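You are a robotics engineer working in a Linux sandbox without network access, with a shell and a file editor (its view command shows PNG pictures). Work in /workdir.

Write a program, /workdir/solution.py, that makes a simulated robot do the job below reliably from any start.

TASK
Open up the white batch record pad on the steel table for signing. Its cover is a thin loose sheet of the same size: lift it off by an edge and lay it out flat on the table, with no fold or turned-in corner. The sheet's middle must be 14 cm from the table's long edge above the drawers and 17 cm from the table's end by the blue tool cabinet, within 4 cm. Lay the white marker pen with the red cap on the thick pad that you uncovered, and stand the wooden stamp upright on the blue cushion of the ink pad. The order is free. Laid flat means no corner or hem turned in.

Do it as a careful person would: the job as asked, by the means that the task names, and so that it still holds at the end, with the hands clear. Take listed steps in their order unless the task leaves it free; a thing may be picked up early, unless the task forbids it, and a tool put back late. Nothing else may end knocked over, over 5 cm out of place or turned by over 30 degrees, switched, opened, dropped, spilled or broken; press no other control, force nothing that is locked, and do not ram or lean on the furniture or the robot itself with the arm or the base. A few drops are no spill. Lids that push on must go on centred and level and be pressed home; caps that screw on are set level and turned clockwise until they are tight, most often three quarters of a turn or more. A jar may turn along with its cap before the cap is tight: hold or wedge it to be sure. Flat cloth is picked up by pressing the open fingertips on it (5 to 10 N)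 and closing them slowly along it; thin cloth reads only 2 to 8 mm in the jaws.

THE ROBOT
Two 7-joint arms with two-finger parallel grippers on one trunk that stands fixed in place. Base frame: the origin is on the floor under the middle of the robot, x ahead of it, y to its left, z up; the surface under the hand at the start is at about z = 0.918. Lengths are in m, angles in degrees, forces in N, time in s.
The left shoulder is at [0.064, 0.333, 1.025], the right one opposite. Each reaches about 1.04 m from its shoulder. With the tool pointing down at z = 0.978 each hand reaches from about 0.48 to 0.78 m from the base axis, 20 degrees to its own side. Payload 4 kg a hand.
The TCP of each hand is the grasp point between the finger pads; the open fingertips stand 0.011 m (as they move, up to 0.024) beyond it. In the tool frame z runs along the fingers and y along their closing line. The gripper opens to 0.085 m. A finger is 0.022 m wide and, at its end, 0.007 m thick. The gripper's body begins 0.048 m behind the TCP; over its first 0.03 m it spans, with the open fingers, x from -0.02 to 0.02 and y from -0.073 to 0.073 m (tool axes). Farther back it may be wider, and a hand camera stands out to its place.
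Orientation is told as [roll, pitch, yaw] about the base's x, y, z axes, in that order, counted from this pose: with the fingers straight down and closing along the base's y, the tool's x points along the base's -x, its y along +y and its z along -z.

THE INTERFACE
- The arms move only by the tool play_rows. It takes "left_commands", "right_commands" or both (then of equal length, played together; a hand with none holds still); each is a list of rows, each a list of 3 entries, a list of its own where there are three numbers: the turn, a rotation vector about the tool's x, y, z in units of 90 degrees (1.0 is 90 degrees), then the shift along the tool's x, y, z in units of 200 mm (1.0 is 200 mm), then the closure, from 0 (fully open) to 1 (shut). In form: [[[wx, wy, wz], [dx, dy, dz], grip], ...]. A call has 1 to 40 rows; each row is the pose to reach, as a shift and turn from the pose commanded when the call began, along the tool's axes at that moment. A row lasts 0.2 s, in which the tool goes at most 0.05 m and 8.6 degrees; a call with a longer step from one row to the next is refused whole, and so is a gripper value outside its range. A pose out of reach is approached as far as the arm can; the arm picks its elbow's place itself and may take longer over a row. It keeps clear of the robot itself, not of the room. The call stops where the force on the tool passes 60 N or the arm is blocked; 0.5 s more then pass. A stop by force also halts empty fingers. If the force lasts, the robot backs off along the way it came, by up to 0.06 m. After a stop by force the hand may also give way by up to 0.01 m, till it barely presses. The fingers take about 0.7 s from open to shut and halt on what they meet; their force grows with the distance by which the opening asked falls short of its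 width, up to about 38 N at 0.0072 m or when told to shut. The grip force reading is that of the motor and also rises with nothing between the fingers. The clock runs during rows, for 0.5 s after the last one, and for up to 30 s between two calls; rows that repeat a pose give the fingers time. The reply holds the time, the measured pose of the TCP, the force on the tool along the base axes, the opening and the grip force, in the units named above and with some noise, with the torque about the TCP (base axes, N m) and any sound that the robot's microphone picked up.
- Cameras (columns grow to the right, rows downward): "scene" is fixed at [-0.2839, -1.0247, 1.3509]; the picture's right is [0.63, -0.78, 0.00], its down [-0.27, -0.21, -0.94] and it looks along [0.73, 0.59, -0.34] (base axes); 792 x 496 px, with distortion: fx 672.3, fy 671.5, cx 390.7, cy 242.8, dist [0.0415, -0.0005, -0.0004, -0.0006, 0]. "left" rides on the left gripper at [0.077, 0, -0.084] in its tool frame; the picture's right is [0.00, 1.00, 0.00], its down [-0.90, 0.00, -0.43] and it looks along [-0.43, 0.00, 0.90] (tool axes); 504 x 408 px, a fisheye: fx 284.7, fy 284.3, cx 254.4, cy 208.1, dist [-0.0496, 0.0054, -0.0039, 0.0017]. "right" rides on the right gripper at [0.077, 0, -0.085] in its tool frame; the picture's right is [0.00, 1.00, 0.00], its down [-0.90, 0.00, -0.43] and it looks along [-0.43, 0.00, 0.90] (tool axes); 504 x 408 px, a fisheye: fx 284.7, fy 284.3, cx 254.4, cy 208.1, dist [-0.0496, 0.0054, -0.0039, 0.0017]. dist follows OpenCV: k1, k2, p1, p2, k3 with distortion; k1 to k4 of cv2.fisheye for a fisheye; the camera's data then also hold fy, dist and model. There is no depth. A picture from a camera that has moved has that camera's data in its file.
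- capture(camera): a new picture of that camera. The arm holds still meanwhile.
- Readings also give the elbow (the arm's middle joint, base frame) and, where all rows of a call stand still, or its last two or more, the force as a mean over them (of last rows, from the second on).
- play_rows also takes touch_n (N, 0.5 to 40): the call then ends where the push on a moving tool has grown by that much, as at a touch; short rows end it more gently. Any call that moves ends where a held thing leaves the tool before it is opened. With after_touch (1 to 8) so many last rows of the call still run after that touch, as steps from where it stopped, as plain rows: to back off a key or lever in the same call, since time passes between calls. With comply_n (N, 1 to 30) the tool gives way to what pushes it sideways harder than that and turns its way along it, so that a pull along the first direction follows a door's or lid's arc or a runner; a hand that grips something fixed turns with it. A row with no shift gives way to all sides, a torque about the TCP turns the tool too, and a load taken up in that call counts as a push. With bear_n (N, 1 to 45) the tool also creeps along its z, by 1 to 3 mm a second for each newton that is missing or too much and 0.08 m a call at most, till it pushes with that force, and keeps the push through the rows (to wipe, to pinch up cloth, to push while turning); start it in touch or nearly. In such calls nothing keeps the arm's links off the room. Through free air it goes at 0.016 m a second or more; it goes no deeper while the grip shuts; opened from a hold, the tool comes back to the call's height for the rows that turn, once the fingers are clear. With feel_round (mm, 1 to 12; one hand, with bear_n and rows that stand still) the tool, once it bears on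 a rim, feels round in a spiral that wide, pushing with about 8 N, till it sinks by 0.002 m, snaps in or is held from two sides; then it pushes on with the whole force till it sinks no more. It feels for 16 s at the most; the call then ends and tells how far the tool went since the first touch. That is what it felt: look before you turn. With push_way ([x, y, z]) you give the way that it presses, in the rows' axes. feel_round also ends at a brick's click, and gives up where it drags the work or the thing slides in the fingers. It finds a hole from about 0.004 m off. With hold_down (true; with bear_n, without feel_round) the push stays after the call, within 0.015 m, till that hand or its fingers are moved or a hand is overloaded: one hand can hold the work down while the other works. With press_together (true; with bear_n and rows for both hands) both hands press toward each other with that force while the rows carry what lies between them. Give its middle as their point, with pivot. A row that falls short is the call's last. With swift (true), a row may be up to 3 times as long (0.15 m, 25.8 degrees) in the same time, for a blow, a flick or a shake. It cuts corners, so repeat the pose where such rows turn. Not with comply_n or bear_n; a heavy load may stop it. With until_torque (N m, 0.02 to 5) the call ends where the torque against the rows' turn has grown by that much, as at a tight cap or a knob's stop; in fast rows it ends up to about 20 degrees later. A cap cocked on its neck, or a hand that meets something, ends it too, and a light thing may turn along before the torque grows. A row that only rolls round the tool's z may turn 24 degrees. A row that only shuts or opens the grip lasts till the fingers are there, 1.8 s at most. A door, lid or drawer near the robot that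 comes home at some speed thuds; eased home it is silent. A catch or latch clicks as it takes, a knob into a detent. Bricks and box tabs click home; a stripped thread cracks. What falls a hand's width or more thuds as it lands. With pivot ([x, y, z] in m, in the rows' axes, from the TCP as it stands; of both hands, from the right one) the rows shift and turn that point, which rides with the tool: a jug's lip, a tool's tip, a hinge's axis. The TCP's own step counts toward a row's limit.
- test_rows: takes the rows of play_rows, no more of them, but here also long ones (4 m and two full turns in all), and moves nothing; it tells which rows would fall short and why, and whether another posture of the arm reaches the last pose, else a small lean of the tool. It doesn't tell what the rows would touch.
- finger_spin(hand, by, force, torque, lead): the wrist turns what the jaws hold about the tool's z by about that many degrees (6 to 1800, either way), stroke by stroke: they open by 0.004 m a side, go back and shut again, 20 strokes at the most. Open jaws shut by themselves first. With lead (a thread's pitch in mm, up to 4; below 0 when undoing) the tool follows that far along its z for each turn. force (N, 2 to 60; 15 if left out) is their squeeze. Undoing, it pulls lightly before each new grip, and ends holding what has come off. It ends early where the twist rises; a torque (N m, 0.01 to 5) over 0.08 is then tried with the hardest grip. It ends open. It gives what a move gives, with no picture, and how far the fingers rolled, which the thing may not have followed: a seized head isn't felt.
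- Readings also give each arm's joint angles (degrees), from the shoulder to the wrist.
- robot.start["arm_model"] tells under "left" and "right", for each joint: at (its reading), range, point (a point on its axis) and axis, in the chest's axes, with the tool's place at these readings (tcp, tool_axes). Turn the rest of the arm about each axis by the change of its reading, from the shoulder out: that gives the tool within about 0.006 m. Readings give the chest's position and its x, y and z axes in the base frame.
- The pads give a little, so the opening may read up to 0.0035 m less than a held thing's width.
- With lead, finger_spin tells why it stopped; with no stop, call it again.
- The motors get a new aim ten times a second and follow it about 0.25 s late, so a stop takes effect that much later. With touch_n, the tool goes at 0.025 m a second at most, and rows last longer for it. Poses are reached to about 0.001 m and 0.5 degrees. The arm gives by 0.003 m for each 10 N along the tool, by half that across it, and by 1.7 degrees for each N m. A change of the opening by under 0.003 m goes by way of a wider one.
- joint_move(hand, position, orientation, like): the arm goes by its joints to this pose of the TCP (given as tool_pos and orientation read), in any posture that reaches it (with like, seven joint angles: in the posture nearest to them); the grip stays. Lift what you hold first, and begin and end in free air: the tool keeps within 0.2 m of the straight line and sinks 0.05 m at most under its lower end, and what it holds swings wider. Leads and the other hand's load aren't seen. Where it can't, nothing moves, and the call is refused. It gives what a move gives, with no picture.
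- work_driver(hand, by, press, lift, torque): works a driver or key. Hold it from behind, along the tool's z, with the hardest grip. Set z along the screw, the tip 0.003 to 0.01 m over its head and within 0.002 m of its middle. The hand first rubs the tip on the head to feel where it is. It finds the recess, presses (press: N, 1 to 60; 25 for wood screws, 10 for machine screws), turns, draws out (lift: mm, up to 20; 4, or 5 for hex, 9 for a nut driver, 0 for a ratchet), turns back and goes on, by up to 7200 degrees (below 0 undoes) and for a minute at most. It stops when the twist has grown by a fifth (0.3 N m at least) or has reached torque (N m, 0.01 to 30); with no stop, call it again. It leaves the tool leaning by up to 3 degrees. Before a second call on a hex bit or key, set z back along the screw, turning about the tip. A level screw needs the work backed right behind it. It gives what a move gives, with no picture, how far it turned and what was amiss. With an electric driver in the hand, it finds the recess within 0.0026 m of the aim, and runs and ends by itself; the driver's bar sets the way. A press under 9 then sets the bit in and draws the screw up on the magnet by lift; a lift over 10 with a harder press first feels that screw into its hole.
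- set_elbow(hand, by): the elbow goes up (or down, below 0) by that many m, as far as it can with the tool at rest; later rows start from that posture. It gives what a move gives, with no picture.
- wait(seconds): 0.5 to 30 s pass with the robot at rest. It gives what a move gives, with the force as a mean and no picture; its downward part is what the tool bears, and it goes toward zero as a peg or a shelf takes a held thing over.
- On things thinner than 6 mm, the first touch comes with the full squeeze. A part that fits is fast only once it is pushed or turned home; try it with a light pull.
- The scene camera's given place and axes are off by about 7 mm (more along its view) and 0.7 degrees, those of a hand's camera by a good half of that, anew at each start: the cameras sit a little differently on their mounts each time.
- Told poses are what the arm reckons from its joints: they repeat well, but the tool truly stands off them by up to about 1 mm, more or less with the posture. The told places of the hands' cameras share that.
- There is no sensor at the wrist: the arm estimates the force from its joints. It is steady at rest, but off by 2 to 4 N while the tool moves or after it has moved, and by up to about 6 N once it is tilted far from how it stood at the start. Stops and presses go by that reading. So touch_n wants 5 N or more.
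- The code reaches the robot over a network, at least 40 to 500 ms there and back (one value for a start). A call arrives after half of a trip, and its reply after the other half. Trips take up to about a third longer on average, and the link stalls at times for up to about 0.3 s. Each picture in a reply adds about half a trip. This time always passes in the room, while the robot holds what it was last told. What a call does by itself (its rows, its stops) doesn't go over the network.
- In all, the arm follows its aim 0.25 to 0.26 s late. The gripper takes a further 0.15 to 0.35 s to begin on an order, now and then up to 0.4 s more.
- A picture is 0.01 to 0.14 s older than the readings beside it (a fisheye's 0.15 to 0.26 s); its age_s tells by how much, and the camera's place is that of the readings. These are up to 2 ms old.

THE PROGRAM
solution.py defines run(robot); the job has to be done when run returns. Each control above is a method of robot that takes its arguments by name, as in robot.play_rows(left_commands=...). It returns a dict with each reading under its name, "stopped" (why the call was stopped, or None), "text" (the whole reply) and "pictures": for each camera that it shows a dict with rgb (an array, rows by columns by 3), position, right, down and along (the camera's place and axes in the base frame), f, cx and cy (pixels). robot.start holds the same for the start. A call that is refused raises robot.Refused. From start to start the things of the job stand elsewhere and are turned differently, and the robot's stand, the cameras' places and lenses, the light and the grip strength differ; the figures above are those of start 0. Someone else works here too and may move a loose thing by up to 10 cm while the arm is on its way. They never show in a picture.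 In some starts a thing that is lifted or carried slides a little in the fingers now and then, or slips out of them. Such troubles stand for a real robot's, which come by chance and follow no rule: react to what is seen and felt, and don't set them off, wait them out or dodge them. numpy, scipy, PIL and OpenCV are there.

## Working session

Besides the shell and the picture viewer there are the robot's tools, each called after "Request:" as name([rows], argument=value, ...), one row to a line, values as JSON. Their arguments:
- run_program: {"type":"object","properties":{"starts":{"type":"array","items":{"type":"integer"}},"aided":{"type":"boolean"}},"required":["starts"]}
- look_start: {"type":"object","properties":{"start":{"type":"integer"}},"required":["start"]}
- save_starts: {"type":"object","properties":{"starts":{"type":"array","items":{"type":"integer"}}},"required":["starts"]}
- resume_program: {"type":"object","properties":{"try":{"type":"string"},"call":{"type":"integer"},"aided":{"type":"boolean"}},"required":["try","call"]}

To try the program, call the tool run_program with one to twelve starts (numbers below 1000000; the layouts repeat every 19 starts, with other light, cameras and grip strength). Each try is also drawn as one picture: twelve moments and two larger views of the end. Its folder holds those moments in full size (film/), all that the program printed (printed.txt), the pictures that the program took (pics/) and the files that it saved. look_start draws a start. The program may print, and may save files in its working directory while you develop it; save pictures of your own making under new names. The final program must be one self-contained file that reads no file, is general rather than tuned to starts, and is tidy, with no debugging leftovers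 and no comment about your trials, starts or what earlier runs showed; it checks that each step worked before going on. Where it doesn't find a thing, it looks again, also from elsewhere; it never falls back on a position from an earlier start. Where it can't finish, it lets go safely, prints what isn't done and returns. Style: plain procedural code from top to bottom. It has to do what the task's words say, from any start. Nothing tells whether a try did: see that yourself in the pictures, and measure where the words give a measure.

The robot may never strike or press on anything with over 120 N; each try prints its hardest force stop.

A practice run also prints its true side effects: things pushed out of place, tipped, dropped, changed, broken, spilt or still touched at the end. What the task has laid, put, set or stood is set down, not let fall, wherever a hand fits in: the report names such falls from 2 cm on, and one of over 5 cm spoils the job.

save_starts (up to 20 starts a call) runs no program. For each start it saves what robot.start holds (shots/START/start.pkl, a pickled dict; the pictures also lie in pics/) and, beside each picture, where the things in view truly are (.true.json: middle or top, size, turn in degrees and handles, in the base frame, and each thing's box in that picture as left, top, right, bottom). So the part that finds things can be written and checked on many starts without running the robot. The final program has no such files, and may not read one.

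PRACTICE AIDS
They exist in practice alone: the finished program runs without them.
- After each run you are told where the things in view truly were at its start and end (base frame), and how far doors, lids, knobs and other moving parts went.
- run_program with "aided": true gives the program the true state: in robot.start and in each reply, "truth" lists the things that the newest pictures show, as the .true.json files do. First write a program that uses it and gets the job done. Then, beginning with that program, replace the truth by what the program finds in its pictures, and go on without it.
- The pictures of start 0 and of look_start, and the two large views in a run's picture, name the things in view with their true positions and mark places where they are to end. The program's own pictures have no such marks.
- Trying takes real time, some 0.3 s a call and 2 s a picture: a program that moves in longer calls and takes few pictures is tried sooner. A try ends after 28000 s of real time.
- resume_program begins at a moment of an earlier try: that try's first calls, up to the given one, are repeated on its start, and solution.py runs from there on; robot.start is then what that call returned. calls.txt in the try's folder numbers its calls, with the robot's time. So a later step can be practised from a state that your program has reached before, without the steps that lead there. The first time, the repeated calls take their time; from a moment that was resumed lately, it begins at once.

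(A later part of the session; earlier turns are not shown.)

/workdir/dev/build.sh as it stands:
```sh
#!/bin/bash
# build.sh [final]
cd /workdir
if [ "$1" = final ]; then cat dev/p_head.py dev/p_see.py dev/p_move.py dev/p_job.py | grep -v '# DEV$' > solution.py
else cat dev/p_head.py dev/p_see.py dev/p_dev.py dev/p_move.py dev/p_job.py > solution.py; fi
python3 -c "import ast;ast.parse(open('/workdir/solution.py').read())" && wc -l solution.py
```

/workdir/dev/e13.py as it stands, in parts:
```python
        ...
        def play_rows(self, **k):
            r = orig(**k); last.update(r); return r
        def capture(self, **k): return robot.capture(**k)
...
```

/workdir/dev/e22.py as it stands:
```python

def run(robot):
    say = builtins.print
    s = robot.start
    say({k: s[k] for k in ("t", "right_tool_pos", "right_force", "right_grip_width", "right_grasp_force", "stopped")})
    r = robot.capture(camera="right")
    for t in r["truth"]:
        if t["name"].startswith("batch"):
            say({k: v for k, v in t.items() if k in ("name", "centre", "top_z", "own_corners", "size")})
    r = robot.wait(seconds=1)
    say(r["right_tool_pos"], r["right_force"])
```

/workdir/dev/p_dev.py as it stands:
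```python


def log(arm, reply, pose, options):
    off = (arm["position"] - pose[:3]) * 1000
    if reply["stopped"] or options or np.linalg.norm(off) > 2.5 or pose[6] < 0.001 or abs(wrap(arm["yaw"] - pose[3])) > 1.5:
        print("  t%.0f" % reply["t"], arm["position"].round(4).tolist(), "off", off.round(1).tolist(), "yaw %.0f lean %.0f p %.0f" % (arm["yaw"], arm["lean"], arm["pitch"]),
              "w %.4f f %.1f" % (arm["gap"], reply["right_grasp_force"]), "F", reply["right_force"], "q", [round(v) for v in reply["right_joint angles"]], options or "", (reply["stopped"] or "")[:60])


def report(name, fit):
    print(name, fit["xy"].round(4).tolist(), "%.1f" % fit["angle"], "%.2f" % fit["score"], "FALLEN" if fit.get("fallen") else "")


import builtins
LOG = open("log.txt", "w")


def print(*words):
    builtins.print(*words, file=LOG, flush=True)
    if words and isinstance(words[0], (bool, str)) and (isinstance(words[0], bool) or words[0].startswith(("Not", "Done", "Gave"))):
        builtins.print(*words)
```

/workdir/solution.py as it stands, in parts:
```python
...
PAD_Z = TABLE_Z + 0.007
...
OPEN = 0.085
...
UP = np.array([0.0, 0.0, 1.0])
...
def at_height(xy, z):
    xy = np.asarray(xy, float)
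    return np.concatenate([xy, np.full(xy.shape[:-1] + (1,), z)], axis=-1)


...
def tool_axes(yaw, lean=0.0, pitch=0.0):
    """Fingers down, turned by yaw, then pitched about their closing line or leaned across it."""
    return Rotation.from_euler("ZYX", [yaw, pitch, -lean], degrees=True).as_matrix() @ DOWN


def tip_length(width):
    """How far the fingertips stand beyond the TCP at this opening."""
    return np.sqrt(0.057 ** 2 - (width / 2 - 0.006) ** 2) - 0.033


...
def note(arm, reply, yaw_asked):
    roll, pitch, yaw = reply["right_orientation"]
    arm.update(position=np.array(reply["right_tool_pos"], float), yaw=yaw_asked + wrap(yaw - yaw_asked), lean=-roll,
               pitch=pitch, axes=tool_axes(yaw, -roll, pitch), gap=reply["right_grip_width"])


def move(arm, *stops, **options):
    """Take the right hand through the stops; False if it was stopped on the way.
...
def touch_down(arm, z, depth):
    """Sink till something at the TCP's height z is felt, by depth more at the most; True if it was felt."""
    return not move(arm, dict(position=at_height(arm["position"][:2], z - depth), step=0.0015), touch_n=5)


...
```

Request:
resume_program(try="041_start206", call=43, aided=true)

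```text
start 206: the program ran to its end; ended at 502 s after 301 calls; force stops 0; side effects: none; picture: runs/046_start206/film.png
truly, at the start (base frame, m): batch record sheet middle [0.37, -0.58, 0.925], its own corners [[0.318, -0.506, 0.925], [0.318, -0.654, 0.925], [0.423, -0.654, 0.925], [0.423, -0.506, 0.925]], 100% lying open; steel table top [0.47, -0.07, 0.918], turned 0.0 degrees; marker pen middle [0.346, -0.404, 0.927], turned -58.0 degrees; batch record pad middle [0.37, -0.58, 0.921], turned 90.0 degrees; rubber stamp middle [0.659, -0.358, 0.957], turned 60.0 degrees; ink pad top [0.387, -0.157, 0.932], turned 48.0 degrees; ink pad middle [0.36, -0.133, 0.926], turned 48.0 degrees; gold cap middle [0.56, -0.09, 1.007], turned -103.0 degrees; gold cap middle [0.571, 0.03, 1.007], turned -75.0 degrees; sample bottle middle [0.56, -0.09, 0.964], turned -103.0 degrees; reject bottle middle [0.571, 0.03, 0.964], turned -75.0 degrees; gold cap middle [0.659, -0.021, 1.007], turned -75.0 degrees; sample bottle middle [0.659, -0.021, 0.964], turned -75.0 degrees; white bottle middle [0.58, 0.159, 0.964], turned -99.0 degrees; gold cap middle [0.671, 0.109, 1.007], turned -108.0 degrees; white bottle middle [0.671, 0.109, 0.964], turned -108.0 degrees
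truly, at the end (base frame, m): batch record sheet middle [0.372, -0.578, 0.925], its own corners [[0.321, -0.503, 0.925], [0.317, -0.651, 0.925], [0.422, -0.654, 0.925], [0.426, -0.506, 0.925]], 100% lying open; steel table top [0.47, -0.07, 0.918], turned 0.0 degrees; marker pen middle [0.346, -0.404, 0.927], turned -58.0 degrees; batch record pad middle [0.371, -0.581, 0.921], turned 90.0 degrees; rubber stamp middle [0.659, -0.358, 0.957], turned 60.0 degrees; ink pad top [0.387, -0.157, 0.932], turned 48.0 degrees; jog button middle [0.557, -0.595, 0.982], slid to -0.0 (shut 0.0, open 0.004); stop button middle [0.557, -0.53, 0.982], slid to -0.0 (shut 0.0, open 0.004); counter reset button middle [0.557, -0.66, 0.982], slid to -0.0 (shut 0.0, open 0.004); start button middle [0.557, -0.465, 0.982], slid to -0.0 (shut 0.0, open 0.004); carton belt switch middle [0.559, -0.72, 0.986], turned to 0.0 degrees (shut 0.0, open 90.0); direction switch middle [0.645, -0.565, 0.986], turned to 0.0 degrees (shut 0.0, open 90.0); speed dial middle [0.645, -0.475, 0.986], turned to 45.0 degrees (shut 0.0, open 90.0); gold cap middle [0.562, 0.271, 1.007], turned -114.0 degrees; gold cap middle [0.546, 0.421, 1.011], turned -89.0 degrees; emergency stop middle [0.569, -0.84, 1.005], slid to 0.0 (shut 0.0, open 0.008)
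truly, parts that move: start button slides from 0 (shut) to 4 (open) mm: -0 at the start, -0 to -0 on the way, -0 at the end; stop button slides from 0 (shut) to 4 (open) mm: -0 at the start, -0 to -0 on the way, -0 at the end; speed dial turns from 0 (shut) to 90 (open) degrees: 45 at the start, 45 to 45 on the way, 45 at the end; jog button slides from 0 (shut) to 4 (open) mm: -0 at the start, -0 to -0 on the way, -0 at the end; direction switch turns from 0 (shut) to 90 (open) degrees: 0 at the start, 0 to 0 on the way, 0 at the end; counter reset button slides from 0 (shut) to 4 (open) mm: -0 at the start, -0 to -0 on the way, -0 at the end; carton belt switch turns from 0 (shut) to 90 (open) degrees: 0 at the start, 0 to 0 on the way, 0 at the end; emergency stop slides from 0 (shut) to 8 (open) mm: 0 at the start, 0 to 0 on the way, 0 at the end
light -1.0 0.1 0.0 -0.1 0.0 -0.3 -0.2 0.0 0.1 -0.7 -0.6 -1.1 0.0 0.0 -0.4 0.0 -0.9 -0.5 -0.4 -0.1 -0.6 -0.1 0.0 -0.1 -0.3
now 0.0 -0.1 -0.1 -0.3 0.0 0.0 -0.1 -0.1 -0.1 -0.1 0.0 -0.1 0.2 0.0 0.0 -0.3 -0.2 -0.1 0.1 0.1 0.2 0.3 0.0 0.0 -0.1
hard 0.1 0.1 -0.1 0.0 -0.2 0.1 0.2 -0.1 -0.2 -0.1 0.1 0.0 -0.1 -0.1 -0.2 -0.1 0.0 -0.1 -0.1 0.1 0.1 0.0 0.0 0.1 -0.2
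```

```bash
cd /workdir; dev/build.sh; cat dev/e22.py >> solution.py
```

```text
897 solution.py
```

Request:
resume_program(try="041_start206", call=45, aided=true)

```text
start 206: the program ran to its end; ended at 80 s after 2 calls; force stops 0; side effects: none; picture: runs/047_start206/film.png
truly, at the start (base frame, m): batch record sheet middle [0.37, -0.58, 0.925], its own corners [[0.318, -0.506, 0.925], [0.318, -0.654, 0.925], [0.423, -0.654, 0.925], [0.423, -0.506, 0.925]], 100% lying open; steel table top [0.47, -0.07, 0.918], turned 0.0 degrees; marker pen middle [0.346, -0.404, 0.927], turned -58.0 degrees; batch record pad middle [0.37, -0.58, 0.921], turned 90.0 degrees; rubber stamp middle [0.659, -0.358, 0.957], turned 60.0 degrees; ink pad top [0.387, -0.157, 0.932], turned 48.0 degrees; ink pad middle [0.36, -0.133, 0.926], turned 48.0 degrees; gold cap middle [0.56, -0.09, 1.007], turned -103.0 degrees; gold cap middle [0.571, 0.03, 1.007], turned -75.0 degrees; sample bottle middle [0.56, -0.09, 0.964], turned -103.0 degrees; reject bottle middle [0.571, 0.03, 0.964], turned -75.0 degrees; gold cap middle [0.659, -0.021, 1.007], turned -75.0 degrees; sample bottle middle [0.659, -0.021, 0.964], turned -75.0 degrees; white bottle middle [0.58, 0.159, 0.964], turned -99.0 degrees; gold cap middle [0.671, 0.109, 1.007], turned -108.0 degrees; white bottle middle [0.671, 0.109, 0.964], turned -108.0 degrees
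truly, at the end (base frame, m): batch record sheet middle [0.37, -0.58, 0.925], its own corners [[0.318, -0.506, 0.925], [0.318, -0.654, 0.925], [0.423, -0.654, 0.925], [0.423, -0.506, 0.925]], 100% lying open; steel table top [0.47, -0.07, 0.918], turned 0.0 degrees; marker pen middle [0.346, -0.404, 0.927], turned -58.0 degrees; batch record pad middle [0.37, -0.58, 0.921], turned 90.0 degrees; rubber stamp middle [0.659, -0.358, 0.957], turned 60.0 degrees; ink pad top [0.387, -0.157, 0.932], turned 48.0 degrees; jog button middle [0.557, -0.595, 0.982], slid to -0.0 (shut 0.0, open 0.004); stop button middle [0.557, -0.53, 0.982], slid to -0.0 (shut 0.0, open 0.004); counter reset button middle [0.557, -0.66, 0.982], slid to -0.0 (shut 0.0, open 0.004); start button middle [0.557, -0.465, 0.982], slid to -0.0 (shut 0.0, open 0.004); carton belt switch middle [0.559, -0.72, 0.986], turned to 0.0 degrees (shut 0.0, open 90.0); direction switch middle [0.645, -0.565, 0.986], turned to 0.0 degrees (shut 0.0, open 90.0); speed dial middle [0.645, -0.475, 0.986], turned to 45.0 degrees (shut 0.0, open 90.0); gold cap middle [0.562, 0.271, 1.007], turned -114.0 degrees; gold cap middle [0.546, 0.421, 1.011], turned -89.0 degrees; emergency stop middle [0.569, -0.84, 1.005], slid to 0.0 (shut 0.0, open 0.008)
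truly, parts that move: jog button slides from 0 (shut) to 4 (open) mm: -0 at the start, -0 to -0 on the way, -0 at the end; stop button slides from 0 (shut) to 4 (open) mm: -0 at the start, -0 to -0 on the way, -0 at the end; counter reset button slides from 0 (shut) to 4 (open) mm: -0 at the start, -0 to -0 on the way, -0 at the end; start button slides from 0 (shut) to 4 (open) mm: -0 at the start, -0 to -0 on the way, -0 at the end; carton belt switch turns from 0 (shut) to 90 (open) degrees: 0 at the start, 0 to 0 on the way, 0 at the end; direction switch turns from 0 (shut) to 90 (open) degrees: 0 at the start, 0 to 0 on the way, 0 at the end; speed dial turns from 0 (shut) to 90 (open) degrees: 45 at the start, 45 to 45 on the way, 45 at the end; emergency stop slides from 0 (shut) to 8 (open) mm: 0 at the start, 0 to 0 on the way, 0 at the end
{'t': 78.3, 'right_tool_pos': [0.3687, -0.579, 0.9558], 'right_force': [0.6, 0.5, -1.6], 'right_grip_width': 0.0, 'right_grasp_force': 28.9, 'stopped': None}
{'name': 'batch record sheet', 'centre': [0.37, -0.58, 0.925], 'top_z': 0.926, 'own_corners': [[0.318, -0.506, 0.925], [0.318, -0.654, 0.925], [0.423, -0.654, 0.925], [0.423, -0.506, 0.925]]}
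{'name': 'batch record pad', 'centre': [0.37, -0.58, 0.921], 'size': [0.148, 0.105, 0.007]}
[0.3686, -0.579, 0.9556] [-0.4, 0.3, -1.0]
```

```bash
cd /workdir; cat > dev/e25.py <<'E'

def run(robot):
    say = builtins.print
    arm = dict(robot=robot, width=0, camera_shift=np.zeros(3))
    note(arm, robot.start, 90)
    contact = PAD_Z + tip_length(0)
    def stuck(tag):
        r = robot.capture(camera="right")
        t = [t for t in r["truth"] if t["name"] == "batch record sheet"][0]
        say(tag, "tcp %.4f" % arm["position"][2], t["centre"], "corners", [round(1000 * (c[2] - 0.925)) for c in t["own_corners"]], "top", t["top_z"])
        return t["centre"][2] > 0.929
    def lift():
        move(arm, dict(position=at_height(arm["position"][:2], contact + 0.021), step=0.005), {})
    def raw(rows, **o):
        note(arm, robot.play_rows(right_commands=[[r[0], r[1], 1 - arm["width"] / OPEN] for r in rows], **o), 90)
    def retouch():
        touch_down(arm, contact, 0.008)
    def spread():
        touch_down(arm, contact, 0.008)
        move(arm, dict(width=0.02), {})
    def shake_z():
        raw([([0, 0, 0], [0, 0, -0.15 * (i % 2 == 0)]) for i in range(8)] + [([0, 0, 0], [0, 0, 0])])
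    def twist():
        raw([([0, 0, 0.25 * (i % 2 == 0)], [0, 0, 0]) for i in range(8)] + [([0, 0, 0], [0, 0, 0])])
    def rock():
        touch_down(arm, contact, 0.008)
        p = arm["position"] + 0.003 * UP
        move(arm, dict(position=p), dict(pitch=15), dict(pitch=-15), dict(pitch=0))
    lift()
    stuck("start")
    for name in ORDER:
        locals()[name]()
        lift()
        if not stuck(name):
            break
E
dev/build.sh; cat dev/e25.py >> solution.py; echo 'ORDER = ["retouch", "retouch", "spread", "shake_z", "twist", "rock"]' >> solution.py
```

```text
897 solution.py
```

Request:
resume_program(try="041_start206", call=47, aided=true)

```text
start 206: the program ran to its end; ended at 119 s after 22 calls; force stops 0; side effects: batch sheet is still touched; picture: runs/048_start206/film.png
truly, at the start (base frame, m): batch record sheet middle [0.37, -0.58, 0.925], its own corners [[0.318, -0.506, 0.925], [0.318, -0.654, 0.925], [0.423, -0.654, 0.925], [0.423, -0.506, 0.925]], 100% lying open; steel table top [0.47, -0.07, 0.918], turned 0.0 degrees; marker pen middle [0.346, -0.404, 0.927], turned -58.0 degrees; batch record pad middle [0.37, -0.58, 0.921], turned 90.0 degrees; rubber stamp middle [0.659, -0.358, 0.957], turned 60.0 degrees; ink pad top [0.387, -0.157, 0.932], turned 48.0 degrees; ink pad middle [0.36, -0.133, 0.926], turned 48.0 degrees; gold cap middle [0.56, -0.09, 1.007], turned -103.0 degrees; gold cap middle [0.571, 0.03, 1.007], turned -75.0 degrees; sample bottle middle [0.56, -0.09, 0.964], turned -103.0 degrees; reject bottle middle [0.571, 0.03, 0.964], turned -75.0 degrees; gold cap middle [0.659, -0.021, 1.007], turned -75.0 degrees; sample bottle middle [0.659, -0.021, 0.964], turned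 -75.0 degrees; white bottle middle [0.58, 0.159, 0.964], turned -99.0 degrees; gold cap middle [0.671, 0.109, 1.007], turned -108.0 degrees; white bottle middle [0.671, 0.109, 0.964], turned -108.0 degrees
truly, at the end (base frame, m): batch record sheet middle [0.345, -0.61, 0.95], its own corners [[0.299, -0.541, 0.982], [0.294, -0.684, 0.956], [0.398, -0.682, 0.944], [0.396, -0.536, 0.94]], 98% lying open; steel table top [0.47, -0.07, 0.918], turned 0.0 degrees; marker pen middle [0.346, -0.404, 0.927], turned -58.0 degrees; batch record pad middle [0.37, -0.58, 0.921], turned 90.0 degrees; rubber stamp middle [0.659, -0.358, 0.957], turned 60.0 degrees; ink pad top [0.387, -0.157, 0.932], turned 48.0 degrees; jog button middle [0.557, -0.595, 0.982], slid to -0.0 (shut 0.0, open 0.004); counter reset button middle [0.557, -0.66, 0.982], slid to -0.0 (shut 0.0, open 0.004); stop button middle [0.557, -0.53, 0.982], slid to -0.0 (shut 0.0, open 0.004); carton belt switch middle [0.559, -0.72, 0.986], turned to 0.0 degrees (shut 0.0, open 90.0); start button middle [0.557, -0.465, 0.982], slid to -0.0 (shut 0.0, open 0.004); direction switch middle [0.645, -0.565, 0.986], turned to 0.0 degrees (shut 0.0, open 90.0); gold cap middle [0.562, 0.271, 1.007], turned -114.0 degrees; gold cap middle [0.546, 0.421, 1.011], turned -89.0 degrees; emergency stop middle [0.569, -0.84, 1.005], slid to 0.0 (shut 0.0, open 0.008); speed dial middle [0.645, -0.475, 0.986], turned to 45.0 degrees (shut 0.0, open 90.0)
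truly, parts that move: jog button slides from 0 (shut) to 4 (open) mm: -0 at the start, -0 to -0 on the way, -0 at the end; stop button slides from 0 (shut) to 4 (open) mm: -0 at the start, -0 to -0 on the way, -0 at the end; counter reset button slides from 0 (shut) to 4 (open) mm: -0 at the start, -0 to -0 on the way, -0 at the end; start button slides from 0 (shut) to 4 (open) mm: -0 at the start, -0 to -0 on the way, -0 at the end; carton belt switch turns from 0 (shut) to 90 (open) degrees: 0 at the start, 0 to 0 on the way, 0 at the end; direction switch turns from 0 (shut) to 90 (open) degrees: 0 at the start, 0 to 0 on the way, 0 at the end; speed dial turns from 0 (shut) to 90 (open) degrees: 45 at the start, 45 to 45 on the way, 45 at the end; emergency stop slides from 0 (shut) to 8 (open) mm: 0 at the start, 0 to 0 on the way, 0 at the end
start tcp 0.9687 [0.356, -0.61, 0.947] corners [51, 32, 17, 6] top 0.976
retouch tcp 0.9699 [0.356, -0.61, 0.948] corners [52, 33, 18, 7] top 0.977
retouch tcp 0.9691 [0.356, -0.61, 0.948] corners [52, 33, 17, 7] top 0.977
spread tcp 0.9694 [0.345, -0.61, 0.948] corners [52, 33, 17, 6] top 0.977
shake_z tcp 0.9691 [0.345, -0.61, 0.948] corners [52, 33, 17, 5] top 0.977
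twist tcp 0.9698 [0.345, -0.61, 0.949] corners [59, 34, 16, 7] top 0.984
rock tcp 0.9699 [0.345, -0.61, 0.95] corners [57, 32, 19, 15] top 0.982
```

```bash
cd /workdir
cat > dev/e26.py <<'E'

def run(robot):
    say = builtins.print
    arm = dict(robot=robot, width=0, camera_shift=np.zeros(3))
    note(arm, robot.start, 90)
    contact = PAD_Z + tip_length(0)
    def stuck(tag):
        r = robot.capture(camera="right")
        t = [t for t in r["truth"] if t["name"] == "batch record sheet"][0]
        say(tag, "tcp %.4f" % arm["position"][2], t["centre"], "corners", [round(1000 * (c[2] - 0.925)) for c in t["own_corners"]], "top", t["top_z"])
        return t["centre"][2] > 0.929
    def tip_at(place, side, lean, width, **pace):
        reach = tool_axes(90, lean) @ [0, side * width / 2, tip_length(width)]
        return dict(position=place - reach, lean=lean, width=width, **pace)
    def tip(side):
        return arm["position"] + arm["axes"] @ [0, side * arm["width"] / 2, tip_length(arm["width"])]
    def peel(side, width, lean):
        xy = arm["position"][:2].copy()
        move(arm, dict(position=at_height(xy, contact + 0.02), width=width, step=0.005), dict(lean=side * lean), {})
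        touch_down(arm, contact, 0.008)
        stuck("  pinned")
        move(arm, dict(rows=4), bear_n=5)
        stuck("  borne")
        move(arm, dict(position=arm["position"] + 0.015 * UP, step=0.005), dict(position=at_height(xy, contact + 0.021), lean=0), {})
    for case in CASES:
        peel(*case)
        if not stuck(case):
            break
E
dev/build.sh; cat dev/e26.py >> solution.py; echo 'CASES = [(-1, 0.02, 15), (-1, 0.02, 30), (-1, 0.008, 35)]' >> solution.py
```

```text
897 solution.py
```

Request:
resume_program(try="041_start206", call=47, aided=true)

```text
start 206: the program ran to its end; ended at 102 s after 14 calls; force stops 0; side effects: none; picture: runs/049_start206/film.png
truly, at the start (base frame, m): batch record sheet middle [0.37, -0.58, 0.925], its own corners [[0.318, -0.506, 0.925], [0.318, -0.654, 0.925], [0.423, -0.654, 0.925], [0.423, -0.506, 0.925]], 100% lying open; steel table top [0.47, -0.07, 0.918], turned 0.0 degrees; marker pen middle [0.346, -0.404, 0.927], turned -58.0 degrees; batch record pad middle [0.37, -0.58, 0.921], turned 90.0 degrees; rubber stamp middle [0.659, -0.358, 0.957], turned 60.0 degrees; ink pad top [0.387, -0.157, 0.932], turned 48.0 degrees; ink pad middle [0.36, -0.133, 0.926], turned 48.0 degrees; gold cap middle [0.56, -0.09, 1.007], turned -103.0 degrees; gold cap middle [0.571, 0.03, 1.007], turned -75.0 degrees; sample bottle middle [0.56, -0.09, 0.964], turned -103.0 degrees; reject bottle middle [0.571, 0.03, 0.964], turned -75.0 degrees; gold cap middle [0.659, -0.021, 1.007], turned -75.0 degrees; sample bottle middle [0.659, -0.021, 0.964], turned -75.0 degrees; white bottle middle [0.58, 0.159, 0.964], turned -99.0 degrees; gold cap middle [0.671, 0.109, 1.007],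 turned -108.0 degrees; white bottle middle [0.671, 0.109, 0.964], turned -108.0 degrees
truly, at the end (base frame, m): batch record sheet middle [0.324, -0.608, 0.925], its own corners [[0.3, -0.52, 0.926], [0.249, -0.659, 0.918], [0.347, -0.695, 0.928], [0.399, -0.557, 0.925]], 100% lying open; steel table top [0.47, -0.07, 0.918], turned 0.0 degrees; marker pen middle [0.346, -0.404, 0.927], turned -58.0 degrees; batch record pad middle [0.37, -0.58, 0.921], turned 90.0 degrees; rubber stamp middle [0.659, -0.358, 0.957], turned 60.0 degrees; ink pad top [0.387, -0.157, 0.932], turned 48.0 degrees; jog button middle [0.557, -0.595, 0.982], slid to -0.0 (shut 0.0, open 0.004); counter reset button middle [0.557, -0.66, 0.982], slid to -0.0 (shut 0.0, open 0.004); stop button middle [0.557, -0.53, 0.982], slid to -0.0 (shut 0.0, open 0.004); carton belt switch middle [0.559, -0.72, 0.986], turned to 0.0 degrees (shut 0.0, open 90.0); start button middle [0.557, -0.465, 0.982], slid to -0.0 (shut 0.0, open 0.004); direction switch middle [0.645, -0.565, 0.986], turned to 0.0 degrees (shut 0.0, open 90.0); gold cap middle [0.562, 0.271, 1.007], turned -114.0 degrees; gold cap middle [0.546, 0.421, 1.011], turned -89.0 degrees; emergency stop middle [0.569, -0.84, 1.005], slid to 0.0 (shut 0.0, open 0.008); speed dial middle [0.645, -0.475, 0.986], turned to 45.0 degrees (shut 0.0, open 90.0)
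truly, parts that move: jog button slides from 0 (shut) to 4 (open) mm: -0 at the start, -0 to -0 on the way, -0 at the end; stop button slides from 0 (shut) to 4 (open) mm: -0 at the start, -0 to -0 on the way, -0 at the end; counter reset button slides from 0 (shut) to 4 (open) mm: -0 at the start, -0 to -0 on the way, -0 at the end; start button slides from 0 (shut) to 4 (open) mm: -0 at the start, -0 to -0 on the way, -0 at the end; carton belt switch turns from 0 (shut) to 90 (open) degrees: 0 at the start, 0 to 0 on the way, 0 at the end; direction switch turns from 0 (shut) to 90 (open) degrees: 0 at the start, 0 to 0 on the way, 0 at the end; speed dial turns from 0 (shut) to 90 (open) degrees: 45 at the start, 45 to 45 on the way, 45 at the end; emergency stop slides from 0 (shut) to 8 (open) mm: 0 at the start, 0 to 0 on the way, 0 at the end
  pinned tcp 0.9532 [0.34, -0.61, 0.938] corners [53, 25, 1, 0] top 0.978
  borne tcp 0.9529 [0.34, -0.61, 0.937] corners [53, 25, 1, 0] top 0.978
(-1, 0.02, 15) tcp 0.9672 [0.343, -0.61, 0.942] corners [63, 12, -1, 14] top 0.988
  pinned tcp 0.9547 [0.325, -0.608, 0.925] corners [3, -7, 0, 0] top 0.928
  borne tcp 0.9543 [0.324, -0.608, 0.925] corners [3, -7, 0, 0] top 0.928
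(-1, 0.02, 30) tcp 0.9681 [0.324, -0.608, 0.925] corners [1, -7, 3, 0] top 0.929
```

```bash
cd /workdir; ls; ls dev; cat dev/build.sh; wc -l dev/p_*.py
```

```text
dev
pics
runs
shots
solution.py
start0
a.png
build.sh
cases.pkl
corner_037.png
e1.py
e10.py
e11.py
e12.py
e13.py
e14.py
e15.py
e16.py
e17.py
e18.py
e19.py
e2.py
e20.py
e21.py
e22.py
e23.py
e24.py
e25.py
e26.py
e3.py
e4.py
e5.py
e6.py
e7.py
e8.py
e9.py
fallen.pkl
final_041.py
k1.py
k2.py
kin.py
lib0.py
m.png
m2.png
m206.png
mont.py
off.py
p_dev.py
p_head.py
p_job.py
p_job_026.py
p_job_037.py
p_move.py
p_see.py
rights.png
scenes_a.png
scenes_b.png
scenes_c.png
sol_018.py
t1.py
t10.py
t11.py
t12.py
t13.py
t2.py
t3.py
t4.py
t5.py
t6.py
t7.py
t8.py
t9.py
vis0.py
#!/bin/bash
# build.sh [final]
cd /workdir
if [ "$1" = final ]; then cat dev/p_head.py dev/p_see.py dev/p_move.py dev/p_job.py | grep -v '# DEV$' > solution.py
else cat dev/p_head.py dev/p_see.py dev/p_dev.py dev/p_move.py dev/p_job.py > solution.py; fi
python3 -c "import ast;ast.parse(open('/workdir/solution.py').read())" && wc -l solution.py
   21 dev/p_dev.py
   37 dev/p_head.py
  400 dev/p_job.py
  361 dev/p_job_026.py
  394 dev/p_job_037.py
  113 dev/p_move.py
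  326 dev/p_see.py
 1652 total
```

```bash
cd /workdir; cat dev/p_head.py dev/p_move.py
```

```text
"""Open the batch record pad, stand the stamp on the ink cushion and lay the marker on the pad.

The right hand does the work and finds everything with its own camera. A pinch would crease
the cover, so it is eased a little over the pad's side and taken flat by that edge.
Lengths are in m, angles in degrees, places in the base frame.
"""
import cv2
import numpy as np
from scipy.optimize import minimize
from scipy.spatial.transform import Rotation

TABLE_Z = 0.918
PAD_Z = TABLE_Z + 0.007
CUSHION_Z = TABLE_Z + 0.014
LOOK_Z, SURVEY_Z = TABLE_Z + 0.17, TABLE_Z + 0.25
GOAL_FROM_EDGE, GOAL_FROM_END = 0.14, 0.17
SHEET_LONG, SHEET_SHORT, STRIPE_OFFSET = 0.148, 0.105, 0.0495
OVERHANG, ASIDE = 0.014, 0.03  # how far the cover is eased toward the robot and to its right
PEN_RADIUS = 0.009
KNOB_HEIGHT, KNOB_RADIUS = 0.062, 0.0155

# How the stamp can rest: its spin about its own axis, the tilt of that axis and the height of its knob.
UPRIGHT = (0, 0, KNOB_HEIGHT)
FALLEN = ((90, 90, KNOB_RADIUS), (0, 110, KNOB_RADIUS))

# Flat patterns in mm, along and across the thing: half the window, then boxes with their strength.
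PRINT = ((73, 52), [(-74, 74, 46.5, 52.5, 0.5), (-67, 6, 33.5, 41, 0.55), (-67, 22, 24, 29.5, 0.35),
                    (-67, 67, 17.5, 18.5, 0.25), (-67, -20, 11, 14.5, 0.15), (-67, 67, -40.5, -39.5, 0.25)])
PEN = ((76, 17), [(18, 68, -9, 9, 1.0), (-68, -59, -8, 8, 1.0)])
CUSHION = ((58, 39), [(-49, 49, -30, 30, 1.0)])

# What the open fingers hide of a hand picture: one half of it, in focal lengths from its centre.
FINGER_OUTLINE = [(0.0, 0.50), (0.26, 0.50), (0.30, 0.44), (0.255, 0.32), (0.265, 0.10), (0.44, 0.10),
                  (0.60, 0.24), (0.74, 0.29), (1.0, 0.52), (1.0, 1.0), (0.0, 1.0)]
OPEN = 0.085
DOWN = np.diag([-1.0, 1.0, -1.0])
UP = np.array([0.0, 0.0, 1.0])


# ---------------------------------------------------------------- the arm

def tool_axes(yaw, lean=0.0, pitch=0.0):
    """Fingers down, turned by yaw, then pitched about their closing line or leaned across it."""
    return Rotation.from_euler("ZYX", [yaw, pitch, -lean], degrees=True).as_matrix() @ DOWN


def tip_length(width):
    """How far the fingertips stand beyond the TCP at this opening."""
    return np.sqrt(0.057 ** 2 - (width / 2 - 0.006) ** 2) - 0.033


def wrist_yaws(angle):
    """The yaws that put the tool's x on the line of angle and that the wrist can take anywhere."""
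    return [yaw for yaw in (angle % 180, angle % 180 + 180) if 55 <= yaw <= 305]


def bearing(xy):
    """The direction of a place from the right shoulder."""
    return np.degrees(np.arctan2(xy[1] + 0.333, xy[0] - 0.064))


def note(arm, reply, yaw_asked):
    roll, pitch, yaw = reply["right_orientation"]
    arm.update(position=np.array(reply["right_tool_pos"], float), yaw=yaw_asked + wrap(yaw - yaw_asked), lean=-roll,
               pitch=pitch, axes=tool_axes(yaw, -roll, pitch), gap=reply["right_grip_width"])


def move(arm, *stops, **options):
    """Take the right hand through the stops; False if it was stopped on the way.

    A stop names what changes of position, yaw, lean, pitch and width, and may set the step of
    a row or the least number of rows. An empty stop is a short rest.
    """
    names = ("yaw", "lean", "pitch", "width")
    now, poses = np.array([*arm["position"], *(arm[name] for name in names)]), []
    for stop in stops:
        then = np.array([*stop.get("position", now[:3]), *(stop.get(name, old) for name, old in zip(names, now[3:]))])
        count = max(stop.get("rows", 1), np.linalg.norm(then[:3] - now[:3]) / stop.get("step", 0.035),
                    abs(then[3:6] - now[3:6]).sum() / 7.5)
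        poses += list(np.linspace(now, then, int(np.ceil(count)) + 1)[1:])
        now = then
    for first in range(0, len(poses), 40):
        rows = []
        for *position, yaw, lean, pitch, width in poses[first:first + 40]:
            turn = Rotation.from_matrix(arm["axes"].T @ tool_axes(yaw, lean, pitch)).as_rotvec(degrees=True) / 90
            shift = (position - arm["position"]) @ arm["axes"] / 0.2
            rows.append([turn.tolist(), shift.tolist(), float(np.clip(1 - width / OPEN, 0, 1))])
        reply = arm["robot"].play_rows(right_commands=rows, **options)
        note(arm, reply, yaw)
        arm["width"] = width
        log(arm, reply, poses[first:first + 40][-1], options)  # DEV
        if reply["stopped"]:
            return False
    return True


def move_joints(robot, hand, position, yaw, like):
    """Go by the joints to a pose with the fingers down, or a little above it where no way there is found."""
    for above in (0, 0.02, 0.04, 0.06, 0.08):
        try:
            return robot.joint_move(hand=hand, position=(position + above * UP).tolist(), orientation=[0, 0, yaw],
                                    like=[float(angle) for angle in like])
        except robot.Refused:
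            print("refused", above)  # DEV
            continue
    raise RuntimeError(f"the {hand} arm found no way")


def rise(arm, z=LOOK_Z):
    """Straight up, clear of everything on the table."""
    if arm["position"][2] < z - 0.005:
        move(arm, dict(position=at_height(arm["position"][:2], z), step=0.025))


def take_posture(arm, xy):
    """High over a place, take a posture with the elbow up and out, from which the later poses are in reach."""
    like = (bearing(xy) - 10, 14, -5, 100, 0, 70, -90 - bearing(xy))
    rise(arm, SURVEY_Z)
    note(arm, move_joints(arm["robot"], "right", at_height(xy, SURVEY_Z), 90, like), 90)


def look(arm):
    picture = dict(arm["robot"].capture(camera="right")["pictures"]["right"])
    for key in ("position", "right", "down", "along", "dist"):
        picture[key] = np.array(picture[key], float)
    picture["position"] += arm["axes"] @ arm["camera_shift"]
    return make_view(picture, arm["gap"])


def look_from(arm, xy, yaw, z=LOOK_Z):
    """Hold the open hand over a place and take a picture."""
    rise(arm)
    move(arm, dict(position=at_height(xy, z), yaw=yaw, lean=0, pitch=0, width=OPEN), {})
    return look(arm)


def touch_down(arm, z, depth):
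    """Sink till something at the TCP's height z is felt, by depth more at the most; True if it was felt."""
    return not move(arm, dict(position=at_height(arm["position"][:2], z - depth), step=0.0015), touch_n=5)


def search(arm, find, name, last=None):
    """Look for a thing round where it was last seen, then over the whole table from two sides."""
    nearby = [] if last is None else [(np.minimum(last["xy"], [0.58, 0.0]), yaw) for yaw in (90, 180, 270)]
    everywhere = [((x, y), yaw) for yaw in (90, 200) for y in np.arange(-0.05, -0.8, -0.18) for x in (0.38, 0.55)]
    for xy, yaw in nearby + everywhere:
        found = find(look_from(arm, xy, yaw, SURVEY_Z))
        if found:
            return found[0]
    raise RuntimeError(f"the {name} was not found")
```

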